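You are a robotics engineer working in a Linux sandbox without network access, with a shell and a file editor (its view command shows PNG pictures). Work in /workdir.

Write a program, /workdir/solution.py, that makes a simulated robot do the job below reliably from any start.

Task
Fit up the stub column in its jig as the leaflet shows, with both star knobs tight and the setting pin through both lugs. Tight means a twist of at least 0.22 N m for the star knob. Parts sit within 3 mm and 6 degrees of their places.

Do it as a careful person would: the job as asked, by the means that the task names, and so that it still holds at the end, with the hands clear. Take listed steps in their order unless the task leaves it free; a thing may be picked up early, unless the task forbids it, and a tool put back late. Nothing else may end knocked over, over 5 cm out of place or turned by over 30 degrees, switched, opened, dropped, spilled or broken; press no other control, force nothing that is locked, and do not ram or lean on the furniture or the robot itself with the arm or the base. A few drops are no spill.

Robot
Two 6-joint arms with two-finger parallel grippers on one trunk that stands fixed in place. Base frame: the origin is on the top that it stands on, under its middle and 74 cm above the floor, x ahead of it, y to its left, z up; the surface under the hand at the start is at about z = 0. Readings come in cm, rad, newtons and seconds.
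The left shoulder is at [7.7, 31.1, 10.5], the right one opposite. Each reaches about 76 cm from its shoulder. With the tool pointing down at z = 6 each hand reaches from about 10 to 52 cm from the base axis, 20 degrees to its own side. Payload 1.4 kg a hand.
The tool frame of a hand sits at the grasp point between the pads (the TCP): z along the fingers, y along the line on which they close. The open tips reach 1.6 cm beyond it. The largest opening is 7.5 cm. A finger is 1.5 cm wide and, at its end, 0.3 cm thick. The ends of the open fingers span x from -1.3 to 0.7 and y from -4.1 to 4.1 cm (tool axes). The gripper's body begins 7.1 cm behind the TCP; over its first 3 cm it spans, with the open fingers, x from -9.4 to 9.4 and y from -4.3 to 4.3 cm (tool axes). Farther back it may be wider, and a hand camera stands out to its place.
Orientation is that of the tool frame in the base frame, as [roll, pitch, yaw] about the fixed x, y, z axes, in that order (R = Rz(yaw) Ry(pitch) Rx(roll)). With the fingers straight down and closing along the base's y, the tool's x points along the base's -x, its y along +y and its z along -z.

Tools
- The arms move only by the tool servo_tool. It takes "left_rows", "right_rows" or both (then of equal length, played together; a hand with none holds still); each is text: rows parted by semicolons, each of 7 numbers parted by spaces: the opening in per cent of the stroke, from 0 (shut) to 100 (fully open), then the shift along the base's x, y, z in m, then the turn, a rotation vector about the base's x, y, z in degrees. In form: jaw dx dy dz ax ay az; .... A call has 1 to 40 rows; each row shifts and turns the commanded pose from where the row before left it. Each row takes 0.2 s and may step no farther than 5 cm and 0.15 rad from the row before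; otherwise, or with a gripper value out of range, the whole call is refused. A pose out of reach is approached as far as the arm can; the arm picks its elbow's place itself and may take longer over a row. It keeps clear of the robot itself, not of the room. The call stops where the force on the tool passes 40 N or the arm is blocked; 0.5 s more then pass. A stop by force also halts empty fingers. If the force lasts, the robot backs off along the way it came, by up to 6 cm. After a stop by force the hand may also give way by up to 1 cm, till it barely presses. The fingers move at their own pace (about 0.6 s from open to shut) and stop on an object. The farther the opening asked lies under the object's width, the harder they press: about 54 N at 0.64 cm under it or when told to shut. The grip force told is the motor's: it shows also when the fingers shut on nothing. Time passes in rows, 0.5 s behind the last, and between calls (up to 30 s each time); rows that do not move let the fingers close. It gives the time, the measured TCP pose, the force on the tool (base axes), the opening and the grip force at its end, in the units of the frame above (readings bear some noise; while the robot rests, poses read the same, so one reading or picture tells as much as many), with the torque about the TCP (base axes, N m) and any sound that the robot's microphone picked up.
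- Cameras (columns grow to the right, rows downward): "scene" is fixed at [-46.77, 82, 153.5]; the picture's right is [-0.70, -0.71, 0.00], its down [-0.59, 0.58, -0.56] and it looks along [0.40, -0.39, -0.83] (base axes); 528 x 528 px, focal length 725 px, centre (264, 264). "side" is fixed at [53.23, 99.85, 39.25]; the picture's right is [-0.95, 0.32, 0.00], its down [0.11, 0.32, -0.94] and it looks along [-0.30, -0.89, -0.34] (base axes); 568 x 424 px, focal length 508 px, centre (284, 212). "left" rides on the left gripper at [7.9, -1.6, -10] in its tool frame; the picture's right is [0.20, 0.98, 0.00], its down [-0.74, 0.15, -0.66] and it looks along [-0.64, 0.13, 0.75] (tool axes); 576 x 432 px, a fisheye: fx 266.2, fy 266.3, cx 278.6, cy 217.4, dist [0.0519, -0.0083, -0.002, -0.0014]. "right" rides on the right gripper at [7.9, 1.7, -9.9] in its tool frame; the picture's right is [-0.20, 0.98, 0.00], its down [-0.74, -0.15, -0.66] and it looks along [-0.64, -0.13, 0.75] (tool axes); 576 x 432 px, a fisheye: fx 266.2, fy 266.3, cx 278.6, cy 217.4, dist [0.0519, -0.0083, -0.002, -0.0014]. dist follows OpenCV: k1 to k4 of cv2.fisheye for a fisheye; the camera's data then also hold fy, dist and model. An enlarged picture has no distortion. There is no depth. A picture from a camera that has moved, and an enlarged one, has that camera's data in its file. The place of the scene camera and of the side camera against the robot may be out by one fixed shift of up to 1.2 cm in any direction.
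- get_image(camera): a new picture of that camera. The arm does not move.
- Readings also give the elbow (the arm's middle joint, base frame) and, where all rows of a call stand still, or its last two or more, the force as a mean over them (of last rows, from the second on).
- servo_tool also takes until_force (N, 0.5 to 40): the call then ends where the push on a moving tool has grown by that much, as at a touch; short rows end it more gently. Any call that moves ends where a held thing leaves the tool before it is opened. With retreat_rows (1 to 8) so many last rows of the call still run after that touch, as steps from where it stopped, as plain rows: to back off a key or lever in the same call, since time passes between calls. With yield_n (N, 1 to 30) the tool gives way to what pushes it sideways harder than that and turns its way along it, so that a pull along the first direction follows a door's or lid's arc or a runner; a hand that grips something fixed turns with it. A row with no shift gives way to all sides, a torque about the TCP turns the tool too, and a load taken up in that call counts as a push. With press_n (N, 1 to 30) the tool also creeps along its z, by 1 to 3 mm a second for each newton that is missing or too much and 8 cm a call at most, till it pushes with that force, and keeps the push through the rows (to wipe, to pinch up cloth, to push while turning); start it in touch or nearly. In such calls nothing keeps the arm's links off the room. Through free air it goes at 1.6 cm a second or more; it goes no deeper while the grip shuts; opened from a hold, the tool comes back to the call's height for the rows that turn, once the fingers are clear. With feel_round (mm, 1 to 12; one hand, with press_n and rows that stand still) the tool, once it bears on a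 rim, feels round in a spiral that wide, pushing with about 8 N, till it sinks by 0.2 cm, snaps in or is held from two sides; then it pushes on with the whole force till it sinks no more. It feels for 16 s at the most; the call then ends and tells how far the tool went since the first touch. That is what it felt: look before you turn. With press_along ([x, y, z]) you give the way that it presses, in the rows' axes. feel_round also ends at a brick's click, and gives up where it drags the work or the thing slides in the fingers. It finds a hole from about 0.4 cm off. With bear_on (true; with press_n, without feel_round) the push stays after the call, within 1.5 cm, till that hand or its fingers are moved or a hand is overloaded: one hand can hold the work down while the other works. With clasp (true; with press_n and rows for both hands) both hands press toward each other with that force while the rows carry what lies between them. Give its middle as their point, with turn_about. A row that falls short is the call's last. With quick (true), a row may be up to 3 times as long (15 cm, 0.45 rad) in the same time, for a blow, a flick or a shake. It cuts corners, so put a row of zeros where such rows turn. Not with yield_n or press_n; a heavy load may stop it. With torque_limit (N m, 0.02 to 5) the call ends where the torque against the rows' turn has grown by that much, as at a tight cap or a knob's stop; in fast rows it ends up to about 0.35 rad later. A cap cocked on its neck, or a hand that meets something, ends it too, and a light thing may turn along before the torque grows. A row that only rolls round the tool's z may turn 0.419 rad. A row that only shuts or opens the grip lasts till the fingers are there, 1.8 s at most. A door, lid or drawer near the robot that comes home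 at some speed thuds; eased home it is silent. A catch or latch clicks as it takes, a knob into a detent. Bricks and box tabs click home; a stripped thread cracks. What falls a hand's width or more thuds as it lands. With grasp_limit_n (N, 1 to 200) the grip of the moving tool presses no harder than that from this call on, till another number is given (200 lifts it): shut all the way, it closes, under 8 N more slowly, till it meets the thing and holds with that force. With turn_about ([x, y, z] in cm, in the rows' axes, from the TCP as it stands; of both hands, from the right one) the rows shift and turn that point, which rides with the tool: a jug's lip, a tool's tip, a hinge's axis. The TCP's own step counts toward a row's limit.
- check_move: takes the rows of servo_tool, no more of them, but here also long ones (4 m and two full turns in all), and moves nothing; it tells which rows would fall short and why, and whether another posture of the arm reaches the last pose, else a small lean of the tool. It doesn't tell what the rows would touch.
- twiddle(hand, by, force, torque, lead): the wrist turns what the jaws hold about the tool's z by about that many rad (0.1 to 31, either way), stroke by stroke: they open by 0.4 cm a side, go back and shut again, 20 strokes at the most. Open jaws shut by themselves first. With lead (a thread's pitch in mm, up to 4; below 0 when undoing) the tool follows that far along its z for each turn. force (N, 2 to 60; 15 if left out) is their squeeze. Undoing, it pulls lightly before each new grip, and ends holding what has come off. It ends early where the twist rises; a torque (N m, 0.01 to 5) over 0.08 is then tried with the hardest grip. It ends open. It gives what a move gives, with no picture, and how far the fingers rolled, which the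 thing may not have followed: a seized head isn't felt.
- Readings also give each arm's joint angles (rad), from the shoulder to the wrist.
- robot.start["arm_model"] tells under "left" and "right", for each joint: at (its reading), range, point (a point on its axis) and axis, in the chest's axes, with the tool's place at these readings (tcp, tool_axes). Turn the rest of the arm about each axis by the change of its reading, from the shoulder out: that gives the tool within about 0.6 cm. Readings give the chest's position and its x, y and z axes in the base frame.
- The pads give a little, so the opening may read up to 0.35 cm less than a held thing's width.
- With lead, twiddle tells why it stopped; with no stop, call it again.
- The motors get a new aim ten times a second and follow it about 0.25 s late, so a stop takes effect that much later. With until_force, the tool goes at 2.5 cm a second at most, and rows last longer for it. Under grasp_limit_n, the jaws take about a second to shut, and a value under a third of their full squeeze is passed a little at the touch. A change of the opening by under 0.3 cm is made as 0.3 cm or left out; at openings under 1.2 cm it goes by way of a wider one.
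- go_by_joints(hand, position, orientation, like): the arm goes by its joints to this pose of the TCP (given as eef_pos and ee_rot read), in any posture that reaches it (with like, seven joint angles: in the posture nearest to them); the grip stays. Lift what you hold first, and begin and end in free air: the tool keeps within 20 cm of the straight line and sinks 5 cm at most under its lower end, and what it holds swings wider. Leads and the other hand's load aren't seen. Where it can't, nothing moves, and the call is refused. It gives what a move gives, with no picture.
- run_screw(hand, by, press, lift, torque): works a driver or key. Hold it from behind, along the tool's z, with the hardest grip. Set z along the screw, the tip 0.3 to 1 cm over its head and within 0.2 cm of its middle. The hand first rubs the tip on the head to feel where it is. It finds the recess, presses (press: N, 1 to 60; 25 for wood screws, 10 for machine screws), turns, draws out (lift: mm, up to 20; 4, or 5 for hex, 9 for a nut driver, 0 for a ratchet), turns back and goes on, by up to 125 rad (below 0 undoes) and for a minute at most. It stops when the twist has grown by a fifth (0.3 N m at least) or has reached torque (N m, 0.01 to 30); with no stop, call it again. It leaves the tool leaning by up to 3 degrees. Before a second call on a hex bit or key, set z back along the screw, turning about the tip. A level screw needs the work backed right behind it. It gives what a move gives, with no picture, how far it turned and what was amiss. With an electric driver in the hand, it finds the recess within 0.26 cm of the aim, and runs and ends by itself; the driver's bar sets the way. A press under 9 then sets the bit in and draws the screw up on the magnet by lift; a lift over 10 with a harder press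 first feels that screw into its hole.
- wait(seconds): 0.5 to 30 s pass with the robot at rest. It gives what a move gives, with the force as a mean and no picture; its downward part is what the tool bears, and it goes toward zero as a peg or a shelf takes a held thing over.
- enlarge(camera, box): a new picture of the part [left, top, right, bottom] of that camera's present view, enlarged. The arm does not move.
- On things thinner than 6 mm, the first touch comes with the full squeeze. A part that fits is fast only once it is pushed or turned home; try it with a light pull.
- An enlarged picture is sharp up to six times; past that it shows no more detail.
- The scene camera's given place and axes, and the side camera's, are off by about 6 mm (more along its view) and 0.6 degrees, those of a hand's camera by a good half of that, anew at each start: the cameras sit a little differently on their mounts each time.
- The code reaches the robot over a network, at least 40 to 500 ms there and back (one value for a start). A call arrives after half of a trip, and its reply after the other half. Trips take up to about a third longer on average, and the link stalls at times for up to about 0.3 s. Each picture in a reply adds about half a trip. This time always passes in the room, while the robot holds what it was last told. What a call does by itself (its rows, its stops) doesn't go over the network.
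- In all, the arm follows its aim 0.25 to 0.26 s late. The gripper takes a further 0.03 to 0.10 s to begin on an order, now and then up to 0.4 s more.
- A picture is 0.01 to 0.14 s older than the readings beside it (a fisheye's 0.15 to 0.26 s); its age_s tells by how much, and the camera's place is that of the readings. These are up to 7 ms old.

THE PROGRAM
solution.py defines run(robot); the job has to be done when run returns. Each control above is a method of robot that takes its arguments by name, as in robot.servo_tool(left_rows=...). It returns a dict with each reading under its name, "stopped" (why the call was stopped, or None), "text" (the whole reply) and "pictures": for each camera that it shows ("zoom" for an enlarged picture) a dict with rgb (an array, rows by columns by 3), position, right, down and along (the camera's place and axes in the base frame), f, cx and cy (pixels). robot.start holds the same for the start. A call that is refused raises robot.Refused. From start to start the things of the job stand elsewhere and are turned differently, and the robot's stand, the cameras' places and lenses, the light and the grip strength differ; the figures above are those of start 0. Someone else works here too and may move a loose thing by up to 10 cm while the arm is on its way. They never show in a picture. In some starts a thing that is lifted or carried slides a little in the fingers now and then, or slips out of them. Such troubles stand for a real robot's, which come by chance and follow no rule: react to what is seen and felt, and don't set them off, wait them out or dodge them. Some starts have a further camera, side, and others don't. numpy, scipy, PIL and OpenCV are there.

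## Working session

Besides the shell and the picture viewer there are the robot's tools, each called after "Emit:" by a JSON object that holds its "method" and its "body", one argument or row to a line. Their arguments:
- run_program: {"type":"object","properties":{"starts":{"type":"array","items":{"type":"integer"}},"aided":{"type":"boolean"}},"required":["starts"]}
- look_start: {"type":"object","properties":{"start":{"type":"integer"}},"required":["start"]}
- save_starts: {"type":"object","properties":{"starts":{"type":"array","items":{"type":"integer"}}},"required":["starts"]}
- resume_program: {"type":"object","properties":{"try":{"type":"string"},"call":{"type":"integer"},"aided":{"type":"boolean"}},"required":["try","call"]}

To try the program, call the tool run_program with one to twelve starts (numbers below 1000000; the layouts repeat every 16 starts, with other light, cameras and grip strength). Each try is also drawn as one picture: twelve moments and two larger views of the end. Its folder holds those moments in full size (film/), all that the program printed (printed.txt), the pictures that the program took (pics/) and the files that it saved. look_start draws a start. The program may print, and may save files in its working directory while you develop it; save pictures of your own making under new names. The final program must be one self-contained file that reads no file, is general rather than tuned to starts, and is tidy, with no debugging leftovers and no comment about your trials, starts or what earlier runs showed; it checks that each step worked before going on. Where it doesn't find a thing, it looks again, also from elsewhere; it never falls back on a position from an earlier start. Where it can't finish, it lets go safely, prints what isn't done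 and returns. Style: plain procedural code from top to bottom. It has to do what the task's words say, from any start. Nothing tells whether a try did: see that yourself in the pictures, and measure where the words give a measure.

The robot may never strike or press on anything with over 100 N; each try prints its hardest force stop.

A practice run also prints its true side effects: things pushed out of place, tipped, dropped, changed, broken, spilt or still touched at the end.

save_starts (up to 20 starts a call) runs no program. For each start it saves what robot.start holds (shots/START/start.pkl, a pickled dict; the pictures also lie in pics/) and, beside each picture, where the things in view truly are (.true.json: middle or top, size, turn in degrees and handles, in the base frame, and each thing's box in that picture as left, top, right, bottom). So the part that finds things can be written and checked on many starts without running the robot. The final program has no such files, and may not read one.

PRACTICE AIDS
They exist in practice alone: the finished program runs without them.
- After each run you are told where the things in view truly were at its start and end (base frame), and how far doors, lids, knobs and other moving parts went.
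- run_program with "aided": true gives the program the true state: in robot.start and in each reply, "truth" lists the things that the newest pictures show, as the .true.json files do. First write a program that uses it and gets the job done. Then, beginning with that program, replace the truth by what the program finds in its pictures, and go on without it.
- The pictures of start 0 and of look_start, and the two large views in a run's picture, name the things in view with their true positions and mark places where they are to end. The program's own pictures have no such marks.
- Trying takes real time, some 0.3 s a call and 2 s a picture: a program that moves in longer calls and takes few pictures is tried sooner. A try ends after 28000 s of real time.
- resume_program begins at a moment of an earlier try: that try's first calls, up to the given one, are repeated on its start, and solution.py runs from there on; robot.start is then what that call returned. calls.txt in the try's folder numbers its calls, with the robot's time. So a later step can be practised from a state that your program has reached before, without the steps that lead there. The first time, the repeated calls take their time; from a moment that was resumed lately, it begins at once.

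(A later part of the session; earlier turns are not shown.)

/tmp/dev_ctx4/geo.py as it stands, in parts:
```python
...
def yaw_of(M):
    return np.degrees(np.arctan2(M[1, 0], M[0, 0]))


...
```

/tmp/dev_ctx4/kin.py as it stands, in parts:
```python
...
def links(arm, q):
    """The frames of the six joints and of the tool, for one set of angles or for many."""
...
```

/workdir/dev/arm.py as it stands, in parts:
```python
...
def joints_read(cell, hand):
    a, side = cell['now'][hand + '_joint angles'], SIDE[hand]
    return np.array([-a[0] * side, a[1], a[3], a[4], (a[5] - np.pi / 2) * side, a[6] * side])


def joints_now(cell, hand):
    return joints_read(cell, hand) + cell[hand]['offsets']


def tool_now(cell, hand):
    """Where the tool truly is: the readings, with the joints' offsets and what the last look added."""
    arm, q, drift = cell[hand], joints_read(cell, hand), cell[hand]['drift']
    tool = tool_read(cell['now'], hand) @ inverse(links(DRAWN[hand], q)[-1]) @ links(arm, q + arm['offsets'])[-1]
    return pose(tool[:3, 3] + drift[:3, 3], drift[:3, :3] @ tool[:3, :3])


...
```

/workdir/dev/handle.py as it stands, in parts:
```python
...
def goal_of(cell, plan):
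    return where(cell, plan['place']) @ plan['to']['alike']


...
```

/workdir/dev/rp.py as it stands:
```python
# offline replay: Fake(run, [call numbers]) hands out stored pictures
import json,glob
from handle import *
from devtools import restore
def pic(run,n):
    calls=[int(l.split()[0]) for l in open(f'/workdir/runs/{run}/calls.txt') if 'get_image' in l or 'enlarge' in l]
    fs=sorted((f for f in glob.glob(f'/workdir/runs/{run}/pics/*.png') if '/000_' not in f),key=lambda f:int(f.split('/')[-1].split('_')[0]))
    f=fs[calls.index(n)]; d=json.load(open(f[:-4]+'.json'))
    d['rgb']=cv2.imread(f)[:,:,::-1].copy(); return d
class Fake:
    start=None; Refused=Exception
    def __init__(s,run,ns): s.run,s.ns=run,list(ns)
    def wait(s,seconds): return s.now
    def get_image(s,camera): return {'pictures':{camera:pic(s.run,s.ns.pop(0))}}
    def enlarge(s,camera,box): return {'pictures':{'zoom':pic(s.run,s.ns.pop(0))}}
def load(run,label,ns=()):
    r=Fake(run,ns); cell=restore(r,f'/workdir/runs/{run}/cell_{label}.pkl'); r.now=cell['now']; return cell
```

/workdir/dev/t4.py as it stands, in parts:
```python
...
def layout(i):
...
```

View /tmp/a.png

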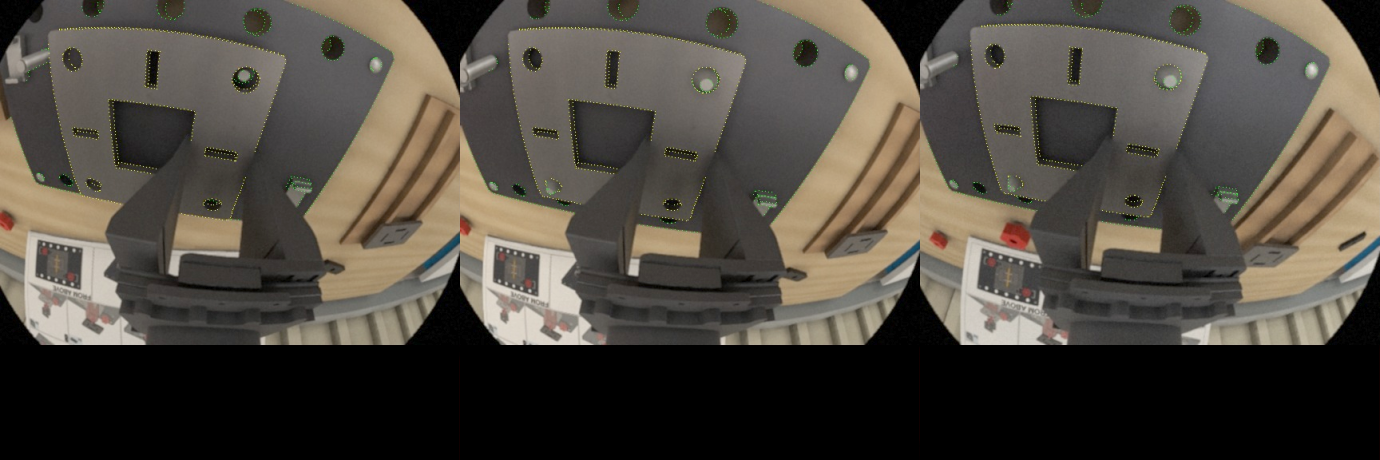

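```bash
cd /workdir; cat > /tmp/x.py <<'E'
import sys; sys.path.insert(0,'/workdir/dev')
from rp import *
for run,l in (('033_start129','trouble1'),('033_start129','trouble2')):
    c=load(run,l); p,n=c['plan']; h=p['hand']
    print(n,h,p['grip']['lean'],goal_of(c,p)[:3,3],yaw_of(goal_of(c,p)),tool_now(c,h)[:3,3], joints_now(c,h), joints_read(c,h), c[h]['offsets'])
    print('cam',(tool_now(c,h)@c[h]['mount'])[:3,3],'links',[f[:3,3] for f in links(c[h],joints_now(c,h))])
    for k,t in c['things'].items():
        if t['parent'] is None: print('  ',k,t['at'][:3,3],round(yaw_of(t['at'])))
    print(c['now']['text'][:900])
E
python /tmp/x.py; grep -n "^look" runs/033_start129/log.txt | awk -F: '$1>500 && $1<690' | cut -c1-60 | tr '\n' ';'
```

```text
gusset 4 right 45 [31.93 -4.46  2.61] -90.05750743760173 [31.98 -4.72  7.33] [0.53 0.11 2.02 0.52 0.68 0.83] [0.54 0.1  2.05 0.55 0.69 0.82] [-0.    0.   -0.03 -0.02 -0.01  0.  ]
cam [ 29.91 -16.95   8.62] links [array([  4.85, -29.76,  10.06]), array([  6.57, -28.74,  10.06]), array([  8.96, -27.32,  36.32]), array([ 29.6 , -15.11,  28.5 ]), array([ 32.6 , -13.33,  21.98]), array([ 32.6 , -13.33,  21.98]), array([32.38, -4.53,  7.38])]
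   left [30.11 42.05 22.47] -151
   right [31.98 -4.72  7.33] -92
   jig [31.96  0.02  0.  ] 0
   rest [35.21 23.88  0.  ] -89
   holder [ 30.26 -29.01   0.  ] 10
   leaflet [57.28 -8.85  0.  ] 0
time: 1719.0
left_eef_pos: [29.57, 43.36, 24.11]
left_ee_rot: [3.114, 0.658, -2.684]
left_wrist_force: [0.6, -0.6, -1.0]
left_moment: [0.06, 0.02, 0.0]
left_grip_width: 6.97
left_gripper_force: 0.1
left_joint angles: [-0.511, -0.351, 0.0, 1.731, 1.101, 1.566, -0.044]
left_elbow: [-0.21, 26.51, 35.31]
right_eef_pos: [32.27, -4.97, 7.01]
right_ee_rot: [3.033, 0.796, -1.665]
right_wrist_force: [-0.4, 1.0, -1.8]
right_moment: [0.1, -0.04, 0.0]
right_grip_width: 0.52
right_gripper_force: 58.9
right_joint angles: [0.536, 0.101, 0.0, 2.049, 0.546, 0.88, -0.822]
right_elbow: [10.01, -27.59, 36.81]
right joints allow a turn about the tool's z of: [2.967, -1.222]
chest position: [-0.0, -0.0, 10.52]
chest axes: [[1.0, 0.0, 0.0], [0.0, 1.0, 0.0], [0.0, 0.0, 1.0]]
gusset 3 right 38 [27.43  0.03  2.6 ] 179.99092222552204 [ 26.49 -31.95  11.73] [-0.21 -0.65  2.36  0.8   0.24  0.32] [-0.21 -0.65  2.39  0.82  0.25  0.31] [-0.    0.   -0.03 -0.02 -0.01  0.  ]
cam [ 14.35 -32.28  14.58] links [array([  4.85, -29.76,  10.06]), array([  6.8 , -30.18,  10.06]), array([ -8.74, -26.8 ,  31.14]), array([ 15.79, -32.14,  33.58]), array([ 20.05, -33.07,  27.6 ]), array([ 20.05, -33.07,  27.6 ]), array([ 26.5 , -31.9 ,  11.87])]
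   left [30.15 42.11 22.33] -152
   right [ 26.49 -31.95  11.73] -170
   jig [31.96  0.02  0.  ] 0
   rest [35.21 23.88  0.  ] -89
   holder [ 30.17 -28.9    0.  ] 11
   leaflet [57.28 -8.85  0.  ] 0
time: 1883.9
left_eef_pos: [29.6, 43.39, 23.95]
left_ee_rot: [3.107, 0.658, -2.693]
left_wrist_force: [0.7, -0.8, -0.1]
left_mean force: [0.62, 0.0, 0.67]
left_moment: [-0.01, 0.0, 0.02]
left_grip_width: 1.82
left_gripper_force: 0.2
left_joint angles: [-0.51, -0.353, 0.0, 1.74, 1.094, 1.569, -0.047]
left_elbow: [-0.21, 26.5, 35.32]
right_eef_pos: [26.91, -31.66, 11.1]
right_ee_rot: [3.107, 0.627, -2.979]
right_wrist_force: [-0.2, -0.1, -1.1]
right_mean force: [-0.76, 0.08, -1.1]
right_moment: [-0.01, 0.0, 0.0]
right_grip_width: 1.82
right_gripper_force: 0.1
right_joint angles: [-0.213, -0.651, 0.0, 2.389, 0.82, 1.319, -0.312]
right_elbow: [-7.67, -27.0, 31.5]
chest position: [-0.0, -0.0, 10.52]
chest axes: [[1.0, 0.0, 0.0], [0.0, 1.0, 0.0], [0.0, 0.0, 1.0]]
501:look 121 sole jigg=0.80/288 sole=0.79/430 gus4=0.72/197 ;505:look 122 sole jigg=0.80/291 sole=0.79/438 gus4=0.73/195 ;509:look 123 sole jigg=0.80/291 sole=0.79/430 gus4=0.73/201 ;513:look 124 sole jigg=0.79/279 sole=0.79/436 gus4=0.74/197 ;518:look 125 sole jigg=0.78/294 sole=0.80/432 gus4=0.72/196 ;522:look 126 sole jigg=0.77/269 sole=0.80/440 gus4=0.73/205 ;526:look 127 sole jigg=0.81/264 sole=0.79/446 gus4=0.71/204 ;530:look 128 sole jigg=0.80/275 sole=0.79/445 gus4=0.70/200 ;534:look 129 sole jigg=0.79/273 sole=0.79/446 gus4=0.72/207 ;539:look 130 sole jigg=0.81/286 sole=0.78/453 gus4=0.70/169 ;544:look 131 sole jigg=0.81/284 sole=0.79/453 gus4=0.71/169 ;549:look 132 sole jigg=0.80/279 sole=0.77/454 gus4=0.73/168 ;554:look 133 sole jigg=0.80/275 sole=0.77/453 gus4=0.74/168 ;559:look 134 sole jigg=0.82/271 sole=0.78/456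 gus4=0.74/168 ;564:look 135 sole jigg=0.79/273 sole=0.78/469 gus4=0.72/172 ;569:look 136 sole jigg=0.78/249 sole=0.79/466 gus4=0.69/179 ;574:look 137 sole jigg=0.80/244 sole=0.82/461 gus4=0.72/181 ;578:look 138 sole jigg=0.81/258 sole=0.77/463 gus4=0.70/200 ;582:look 139 sole jigg=0.82/264 sole=0.79/443 gus4=0.70/203 ;587:look 140 sole jigg=0.80/273 sole=0.78/476 gus4=0.70/174 ;592:look 141 sole jigg=0.81/273 sole=0.76/442 gus4=0.70/179 ;596:look 142 sole jigg=0.81/283 sole=0.79/420 gus4=0.72/192 ;601:look 143 sole jigg=0.78/260 sole=0.79/425 gus4=0.73/174 ;607:look 144 gusset 4 gus4=0.67/161 hand [0. 0. 0. 0. 0. 0.];610:look 145 gusset 4 gus4=0.66/192 hand [0. 0. 0. 0. 0. 0.];617:look 146 gusset 4 gus4=0.82/354 hand [-0.03  0.02  0.04 ;622:look 147 gusset 4 gus4=0.69/265 hand [ 0.01  0.03  0.01 ;626:look 148 gusset 4 gus4=0.71/259 hand [-0.01 -0.01  0.16 ;629:look 149 gusset 4 gus4=0.72/274 hand [ 0.   -0.    0.09 ;633:look 150 gusset 4 gus4=0.71/331 hand [ 0.03  0.02 -0.02 ;637:look 151 gusset 4 gus4=0.70/282 hand [-0.04 -0.   -0.04 ;640:look 152 gusset 4 gus4=0.71/262 hand [0. 0. 0. 0. 0. 0.];642:look 153 gusset 4 gus4=0.82/257 hand [0. 0. 0. 0. 0. 0.];644:look 154 sole jigg=0.73/166 sole=0.83/77 gus4=0.79/28 ha;648:look 155 sole jigg=0.80/131 sole=0.80/83 gus4=0.00/0 han;652:look 156 sole jigg=0.86/114 sole=0.80/106 gus4=0.00/0 ha;655:look 157 gusset 4 jigg=0.75/150 gus4=0.00/0 hand [-0.03 ;657:look 158 jig jigg=0.80/266 hand [-0.44 -0.04  0.19 -0.31;659:look 159 gusset 4 jigg=0.81/305 gus4=0.74/252 hand [ 0. ;665:look 160 gusset 3 holr=0.60/415 gus3=0.82/241 hand [ 0.0;668:look 161 gusset 3 holr=0.63/427 gus3=0.82/278 hand [-0.0;673:look 162 gusset 3 holr=0.63/419 gus3=0.81/261 hand [ 0.0;677:look 163 gusset 3 holr=0.63/417 gus3=0.82/261 hand [-0. ;681:look 164 gusset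 3 holr=0.62/416 gus3=0.79/274 hand [ 0. ;685:look 165 gusset 3 holr=0.64/408 gus3=0.81/261 hand [-0. ;
```

```bash
cd /workdir; sed -n '478,530p' runs/033_start129/log.txt | grep -v "swings" | cut -c1-130; dev/S 033_start129:121 124 134 w121 w134 143
```

```text
  miss 2.42 0.34
look 115 gusset 4 holr=0.52/440 gus4=0.81/275 hand [-0.01 -0.01 -0.03  0.09 -0.04  0.  ]
   moved gusset 4 [ 0.01  0.    0.   -0.07 -0.06  0.01] 0.0
  miss 0.09 0.61
  miss 5.07 0.61
look 116 gusset 4 holr=0.62/456 gus4=0.82/319 hand [-0.01  0.01  0.01 -0.02  0.08 -0.  ]
   moved gusset 4 [ 0.02  0.01 -0.    0.05  0.11  0.08] 0.0
  miss 0.2 0.55
look 117 gusset 4 holr=0.63/469 gus4=0.80/323 hand [-0.    0.01 -0.04  0.06  0.04  0.01]
   moved gusset 4 [ 0.   -0.    0.   -0.    0.05  0.07] 0.0
  miss 0.09 0.5
  shut 0.52
look 118 gusset 4 holr=0.60/512 gus4=0.83/203 hand [-0.   -0.01  0.02  0.01 -0.08 -0.  ]
   moved gusset 4 [ 0.02  0.05  0.01 -0.01  0.05  0.3 ] 0.0
  gripped [ 0.05 -0.   -0.07  0.06 -0.06 -0.1 ]
look 119 gusset 4 gus4=0.80/203 hand [0. 0. 0. 0. 0. 0.]
   moved gusset 4 [-0.03  0.02  0.02  0.06  0.04  0.1 ] 0.0
look 120 sole jigg=0.86/190 sole=0.76/172 gus4=0.84/60 hand [-0.33 -0.22 -0.04 -0.83 -0.44 -0.17]
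   moved sole [-0.01  0.01  0.01 -0.05  0.16  0.17] 0.0
   moved gusset 4 [ 0.03 -0.01  0.   -0.01 -0.12  0.06] 0.0
== checkpoint carried gusset 4 call 851 time 1508.0
   held up [-0.17 -0.1  -0.78 -0.03  0.    0.  ]
look 121 sole jigg=0.80/288 sole=0.79/430 gus4=0.72/197 hand [-0.04 -0.09  0.02 -0.13 -0.09 -0.15]
   moved sole [ 0.   -0.02  0.   -0.01  0.01 -0.1 ] 0.0
   moved gusset 4 [ 0.05 -0.05 -0.09 -0.48 -0.4  -0.23] 0.0
  lined 0.17 0.44 [ 0.01 -0.1   1.03 -4.37  3.11 -0.11]
look 122 sole jigg=0.80/291 sole=0.79/438 gus4=0.73/195 hand [ 0.05 -0.01 -0.    0.01  0.02  0.04]
   moved sole [ 0.    0.01  0.   -0.03  0.01  0.05] 0.0
   moved gusset 4 [ 0.01  0.   -0.02  0.05  0.01  0.  ] 0.0
  lined 0.13 0.23 [ 0.02  0.    0.88 -3.93  2.83 -0.02]
look 123 sole jigg=0.80/291 sole=0.79/430 gus4=0.73/201 hand [ 0.02 -0.01 -0.01 -0.03 -0.05 -0.21]
   moved sole [ 0.01 -0.01  0.    0.05 -0.03 -0.1 ] 0.0
   moved gusset 4 [ 0.02 -0.   -0.02 -0.04 -0.3   0.04] 0.0
  lined 0.15 0.55 [ 0.03  0.01  0.85 -3.93  2.53 -0.18]
look 124 sole jigg=0.79/279 sole=0.79/436 gus4=0.74/197 hand [ 0.01 -0.01 -0.01 -0.03 -0.09 -0.11]
   moved sole [-0.   -0.    0.   -0.01 -0.    0.02] 0.0
   moved gusset 4 [-0.03  0.01  0.02  0.09  0.44 -0.01] 0.0
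  lined 0.13 0.54 [-0.01  0.02  0.87 -3.61  3.32 -0.1 ]
  seat 0 [-0.02 -0.    0.86 -0.6   2.01 -0.42] [-0.6, -10.4, 11.2]
look 125 sole jigg=0.78/294 sole=0.80/432 gus4=0.72/196 hand [ 0.01 -0.04  0.03  0.08  0.11 -0.03]
   moved sole [ 0.    0.   -0.    0.    0.02  0.02] 0.0
   moved gusset 4 [-0.02 -0.    0.06 -0.05 -0.04  0.02] 0.0
  seat seen [-0.04  0.01  0.94 -0.44  1.8  -0.55]
look 126 sole jigg=0.77/269 sole=0.80/440 gus4=0.73/205 hand [-0.04 -0.01 -0.04 -0.05  0.01 -0.07]
   moved sole [-0.01  0.01 -0.   -0.01 -0.03 -0.06] 0.0
   moved gusset 4 [ 0.04  0.   -0.07 -0.02 -0.33  0.03] 0.0
  lined 0.16 0.63 [-0.01 -0.05  0.85  3.44  2.78  0.09]
look 127 sole jigg=0.81/264 sole=0.79/446 gus4=0.71/204 hand [-0.02 -0.02 -0.01  0.04  0.06 -0.01]
   moved sole [ 0.    0.    0.   -0.01 -0.02 -0.02] 0.0
   moved gusset 4 [-0.03 -0.    0.04 -0.    0.37 -0.03] 0.0
  lined 0.15 0.56 [-0.05 -0.05  0.89  3.47  3.15  0.  ]
look 128 sole jigg=0.80/275 sole=0.79/445 gus4=0.70/200 hand [ 0.   -0.    0.01 -0.15  0.13  0.25]
```

View /tmp/a.png

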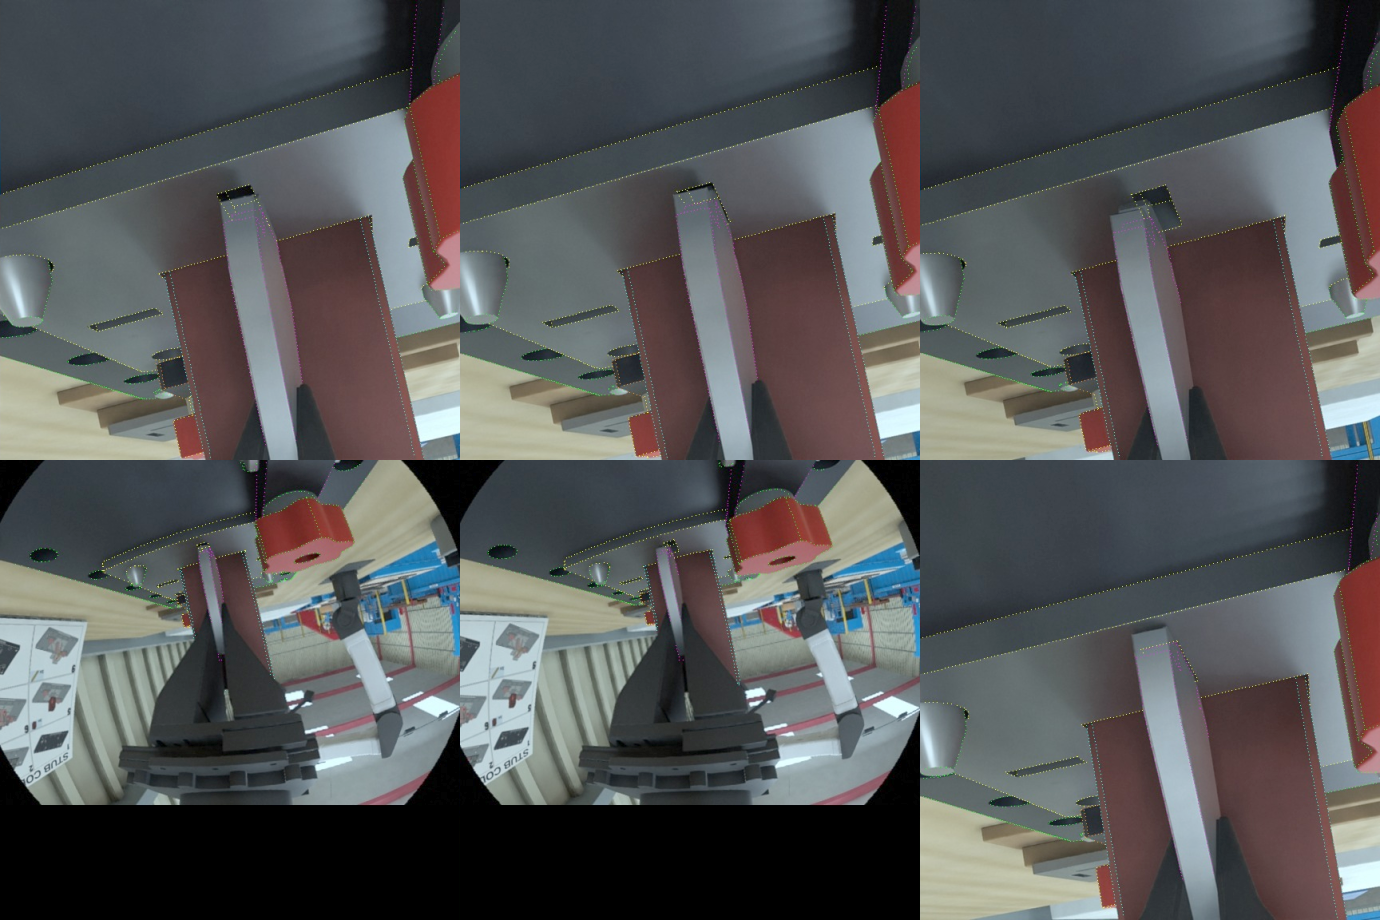

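```bash
cd /workdir; cat dev/t4.py dev/why.py; ls shots 2>/dev/null | head -30; cd dev; timeout 300 python why.py 13:post 13:strap 2>&1 | cut -c1-200 | head -60
```

```text
from plan import *
import json,glob,sys
JP={0:(32,15),1:(32,-1),2:(32,24),3:(32,25),4:(27,5),5:(32,15),6:(30.4,4.5),7:(31.4,5),8:(32,15),9:(32,15),10:(32,5),11:(33,25),12:(31,-5.5),13:(39.8,15.6),14:(32,15),15:(32,15)}
def layout(i):
    class R: start=pickle.load(open(f'/workdir/shots/{i}/start.pkl','rb'))
    cell=new_cell(R); cell['unseen']=[]; cell['bench']=((GROUND[...,0]>0)&(GROUND[...,0]<70)&(abs(GROUND[...,1])<55)).astype(np.uint8)
    th={}
    for f in glob.glob(f'/workdir/shots/{i}/pics/*.true.json'):
        for t in json.load(open(f))['things']: th[(t['name'],tuple(t['centre']))]=t
    L=lambda n:[flat(*t['centre'][:2],0,t['yaw']) for t in th.values() if t['name']==n]
    T=cell['things']; J=flat(*JP[i],0,-45 if i==13 else 0); T.update(group(cell,'jig',J))
    T.update(group(cell,'rest',L('plate rest')[0]))
    T.update(group(cell,'holder',L('setting pin')[0]@turn('z',90)@shift(-4.25,5.5)))
    T.update(group(cell,'leaflet',flat(43,-13,0,-6) if i==12 else J@shift(22,0)))
    T.update(group(cell,'post',L('square post')[0]))
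    for k in(0,1): T.update(group(cell,f'strap {k+1}',L('clamp strap')[k])); T.update(group(cell,f'knob {k+1}',L('star knob')[k]))
    for h in SIDE: cell[h]['offsets']=np.array([0,0,0,float(os.environ.get('J4',0)),0,float(os.environ.get('J6',0))])
    return cell
def play(cell,upto=None):
    T=cell['things']; out=[]
    for kind,goals in GOALS.items():
        if kind==upto: break
        names=[n for n in T if kind_of(n)==kind]; goals=list(goals)
        while goals:
            k=int(np.argmax([min(choose(cell,n,g)['cost'] for n in names) for g in goals])); goal=goals.pop(k)
            stops=goals if kind=='gusset' else []
            p,n=min(((choose(cell,n,goal),n) for n in names),key=lambda e:e[0]['cost'])
            if p['cost']>9: p,n=min(((choose(cell,n,goal,stops),n) for n in names),key=lambda e:e[0]['cost'])
            names.remove(n); s=''
            for leg in range(3):
                if p['cost']==np.inf: s+='FAIL'; break
                s+=f"{p['hand'][0]}{p['grip']['lean']}{'/%d'%p['to']['stroke'] if p['to']['stroke'] else ''}({p['cost']:.0f})"
                if p['place'] is goal: break
                T[n].update(p['place']); s+='>' if p['place']['parent'] else '_'; p=choose(cell,n,goal,stops)
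            T[n].update(parent=goal['parent'],at=goal['at']); out.append(kind[:2]+':'+s)
    return out
if __name__=='__main__':
  for i in (map(int,sys.argv[1:]) if sys.argv[1:] else range(16)):
    t0=time.time(); print(i,' '.join(play(layout(i))),f'{time.time()-t0:.0f}s',flush=True)
from t4 import *
import arm
def why(cell,name,place,hands=SIDE):
    kind=kind_of(name); blocks=obstacles(cell,without=[name])
    for hand in hands:
        for g in GRIPS[kind]:
            rows=[]
            for alike,out in itertools.product([a@k for a in ALIKE[kind] for k in [np.eye(4)]+g['skews']],g['exits']):
                M=where(cell,place)@alike; tools=[M@g['tool'],lifted(kind,place,M)@g['tool'],M@g['tool']@out]
                q=[joints_for(cell[hand],t) for t in tools]
                if any(a is None for a in q): rows.append((-9,'far')); continue
                q=np.array(q); qq=np.vstack([q,q-cell[hand]['offsets']]); r=np.minimum(qq-LOWEST,HIGHEST-qq).min(0)
                b=hand_balls(hand,g['opening'])
                if r.min()<0.03: rows.append((r.min()-1,f'J{r.argmin()+1} {r.min():.2f}')); continue
                gap,berth=(clearance(cell,hand,q,b[m],blocks).min() for m in (b[:,3]==0,b[:,3]>0))
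                rows.append((min(gap,berth-.45,r.min()*5),f'J{r.argmin()+1} {r.min():.2f} gap {gap:.2f} berth {berth:.2f} yaw {yaw_of(alike):.0f}'))
            best=max(rows)
            if best[0]>-1.5: print('  ',hand,g['lean'],round(yaw_of(g['tool']@DOWN)),best[1])
if __name__=='__main__':
    for arg in sys.argv[1:]:
        i,kind=arg.split(':'); cell=layout(int(i)); play(cell,kind); name=[n for n in cell['things'] if kind_of(n)==kind]
        
        for n in name:
            if min([w['cost'] for w in ways_at(cell,n,cell['things'][n],dict(enumerate(itertools.product(SIDE,GRIPS[kind])))).values()]+[99])>5: print(arg,'start',n); why(cell,n,cell['things'][n])
        for k,goal in enumerate(GOALS[kind]):
            if min(choose(cell,n,goal)['cost'] for n in name)>9: print(arg,' goal',k); why(cell,name[0],goal)
0
1
10
11
12
13
14
15
2
3
4
5
6
7
8
9
13:post start post
   left 78 90 J3 0.29 gap 7.23 berth -0.53 yaw -156
   left 76 90 J3 0.33 gap 7.94 berth 0.04 yaw -156
13:post  goal 0
   left 0 0 J4 0.08 gap 5.98 berth 9.58 yaw 0
   left 15 0 J4 0.12 gap 6.07 berth 10.16 yaw 0
   left 30 0 J4 0.22 gap 5.95 berth 6.67 yaw 0
   left 45 0 J4 0.30 gap 5.85 berth 3.53 yaw 0
   left 60 0 J4 0.35 gap 5.81 berth 2.31 yaw 0
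   left 70 0 J4 0.23 gap 5.39 berth 1.63 yaw 0
   left 78 0 J5 0.20 gap 6.07 berth 0.86 yaw -12
   left 76 0 J5 0.37 gap 6.52 berth 1.04 yaw -24
   left 0 90 J4 0.07 gap 4.59 berth 9.58 yaw 180
   left 15 90 J4 0.31 gap 4.75 berth 9.66 yaw 180
   left 30 90 J4 0.64 gap 4.77 berth 9.15 yaw 180
   left 45 90 J3 0.90 gap 4.52 berth 7.84 yaw 180
   left 60 90 J3 0.63 gap 4.47 berth 4.90 yaw 180
   left 70 90 J3 0.55 gap 4.74 berth 3.84 yaw 168
   left 78 90 J3 0.44 gap 5.72 berth 3.40 yaw 168
   left 76 90 J3 0.46 gap 5.70 berth 3.97 yaw 168
   right 45 0 J4 0.94 gap 5.85 berth 3.87 yaw 0
   right 60 0 J5 1.37 gap 5.81 berth 1.10 yaw 0
   right 70 0 J4 1.19 gap 4.79 berth 1.80 yaw 24
   right 78 0 J4 0.94 gap 5.45 berth 1.40 yaw 24
   right 76 0 J4 0.98 gap 4.54 berth 1.14 yaw 0
   right 70 90 J5 0.43 gap 4.67 berth 2.62 yaw -24
   right 78 90 J5 0.31 gap 5.77 berth 2.33 yaw -24
   right 76 90 J5 0.32 gap 5.85 berth 3.33 yaw -24
13:strap start strap 1
   left 46 0 J3 0.72 gap 0.10 berth -0.01 yaw -24
   left -36 0 J6 -0.37
```

Emit:
{"method": "look_start", "body": {
  "start": 13
}}

```text
time: 0.0
left_eef_pos: [39.72, 29.66, 11.62]
left_ee_rot: [-3.137, -0.026, 3.142]
left_wrist_force: [0.3, 0.5, -0.9]
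left_moment: [0.01, -0.02, 0.03]
left_grip_width: 7.51
left_gripper_force: 0.1
left_joint angles: [0.007, 0.452, 0.0, 1.309, 1.407, 1.566, 0.007]
left_elbow: [19.48, 29.91, 34.28]
right_eef_pos: [39.69, -29.67, 12.38]
right_ee_rot: [3.136, -0.037, 3.14]
right_wrist_force: [0.8, 0.2, 0.1]
right_moment: [-0.02, 0.0, 0.0]
right_grip_width: 7.51
right_gripper_force: 0.1
right_joint angles: [0.005, 0.464, 0.0, 1.262, 1.452, 1.566, 0.007]
right_elbow: [19.8, -29.89, 34.1]
chest position: [0.01, -0.02, 10.52]
chest axes: [[1.0, 0.0, 0.0], [0.0, 1.0, 0.0], [0.0, 0.0, 1.0]]
pictures: runs/034_start13/pics/000_scene.png, runs/034_start13/pics/000_right.png, runs/034_start13/pics/000_left.png, runs/034_start13/pics/000_side.png
```

```bash
cd /workdir; python - <<'E'
import cv2,numpy as np
a=cv2.imread('runs/034_start13/pics/000_scene.png'); b=cv2.imread('runs/034_start13/pics/000_side.png')
print(a.shape,b.shape)
h=max(a.shape[0],b.shape[0]); im=np.hstack([np.pad(x,((0,h-x.shape[0]),(0,0),(0,0))) for x in (a,b)])
cv2.imwrite('/tmp/a.png',cv2.resize(im,None,fx=1.35,fy=1.35))
E
cd dev; python - <<'E'
from t4 import *
c=layout(13)
for k,t in c['things'].items():
    if t['parent'] is None: print(k,t['at'][:3,3],round(yaw_of(t['at'])))
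for i in range(16):
    c=layout(i); print(i,[(k[:2],round(min(np.linalg.norm(t['at'][:2,3]-(6,s)) for s in (30,-30)))) for k,t in c['things'].items() if t['parent'] is None and k not in SIDE and k!='leaflet'])
E
```

```text
(528, 528, 3) (424, 568, 3)
left [39.53 29.66 11.85] -180
right [ 39.5  -29.67  12.61] 180
jig [39.8 15.6  0. ] -45
rest [55.2 42.1  0. ] -129
holder [25.59 -5.65  0.  ] -36
leaflet [55.36  0.04  0.  ] -45
post [82.3 39.7  0. ] 68
strap 1 [68.8 52.5  0. ] 57
knob 1 [ 34.  -25.9   0. ] 91
strap 2 [46.6 58.2  0. ] 51
knob 2 [50.1  1.4  0. ] 117
0 [('ji', 30), ('re', 33), ('ho', 27), ('po', 21), ('st', 15), ('kn', 24), ('st', 51), ('kn', 51)]
1 [('ji', 39), ('re', 30), ('ho', 24), ('po', 54), ('st', 23), ('kn', 46), ('st', 14), ('kn', 44)]
2 [('ji', 27), ('re', 38), ('ho', 34), ('po', 33), ('st', 62), ('kn', 45), ('st', 20), ('kn', 59)]
3 [('ji', 26), ('re', 41), ('ho', 29), ('po', 59), ('st', 43), ('kn', 39), ('st', 38), ('kn', 51)]
4 [('ji', 33), ('re', 24), ('ho', 29), ('po', 27), ('st', 48), ('kn', 44), ('st', 19), ('kn', 16)]
5 [('ji', 30), ('re', 21), ('ho', 31), ('po', 40), ('st', 42), ('kn', 20), ('st', 51), ('kn', 44)]
6 [('ji', 35), ('re', 33), ('ho', 18), ('po', 42), ('st', 16), ('kn', 42), ('st', 39), ('kn', 49)]
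7 [('ji', 36), ('re', 32), ('ho', 20), ('po', 49), ('st', 25), ('kn', 44), ('st', 10), ('kn', 26)]
8 [('ji', 30), ('re', 34), ('ho', 26), ('po', 19), ('st', 36), ('kn', 48), ('st', 46), ('kn', 50)]
9 [('ji', 30), ('re', 35), ('ho', 26), ('po', 48), ('st', 39), ('kn', 30), ('st', 21), ('kn', 46)]
10 [('ji', 36), ('re', 23), ('ho', 30), ('po', 42), ('st', 33), ('kn', 26), ('st', 46), ('kn', 12)]
11 [('ji', 27), ('re', 36), ('ho', 29), ('po', 59), ('st', 29), ('kn', 44), ('st', 21), ('kn', 40)]
12 [('ji', 35), ('re', 32), ('ho', 23), ('po', 35), ('st', 15), ('kn', 28), ('st', 23), ('kn', 42)]
13 [('ji', 37), ('re', 51), ('ho', 31), ('po', 77), ('st', 67), ('kn', 28), ('st', 49), ('kn', 53)]
14 [('ji', 30), ('re', 26), ('ho', 31), ('po', 54), ('st', 22), ('kn', 47), ('st', 40), ('kn', 54)]
15 [('ji', 30), ('re', 28), ('ho', 35), ('po', 56), ('st', 19), ('kn', 43), ('st', 44), ('kn', 20)]
```

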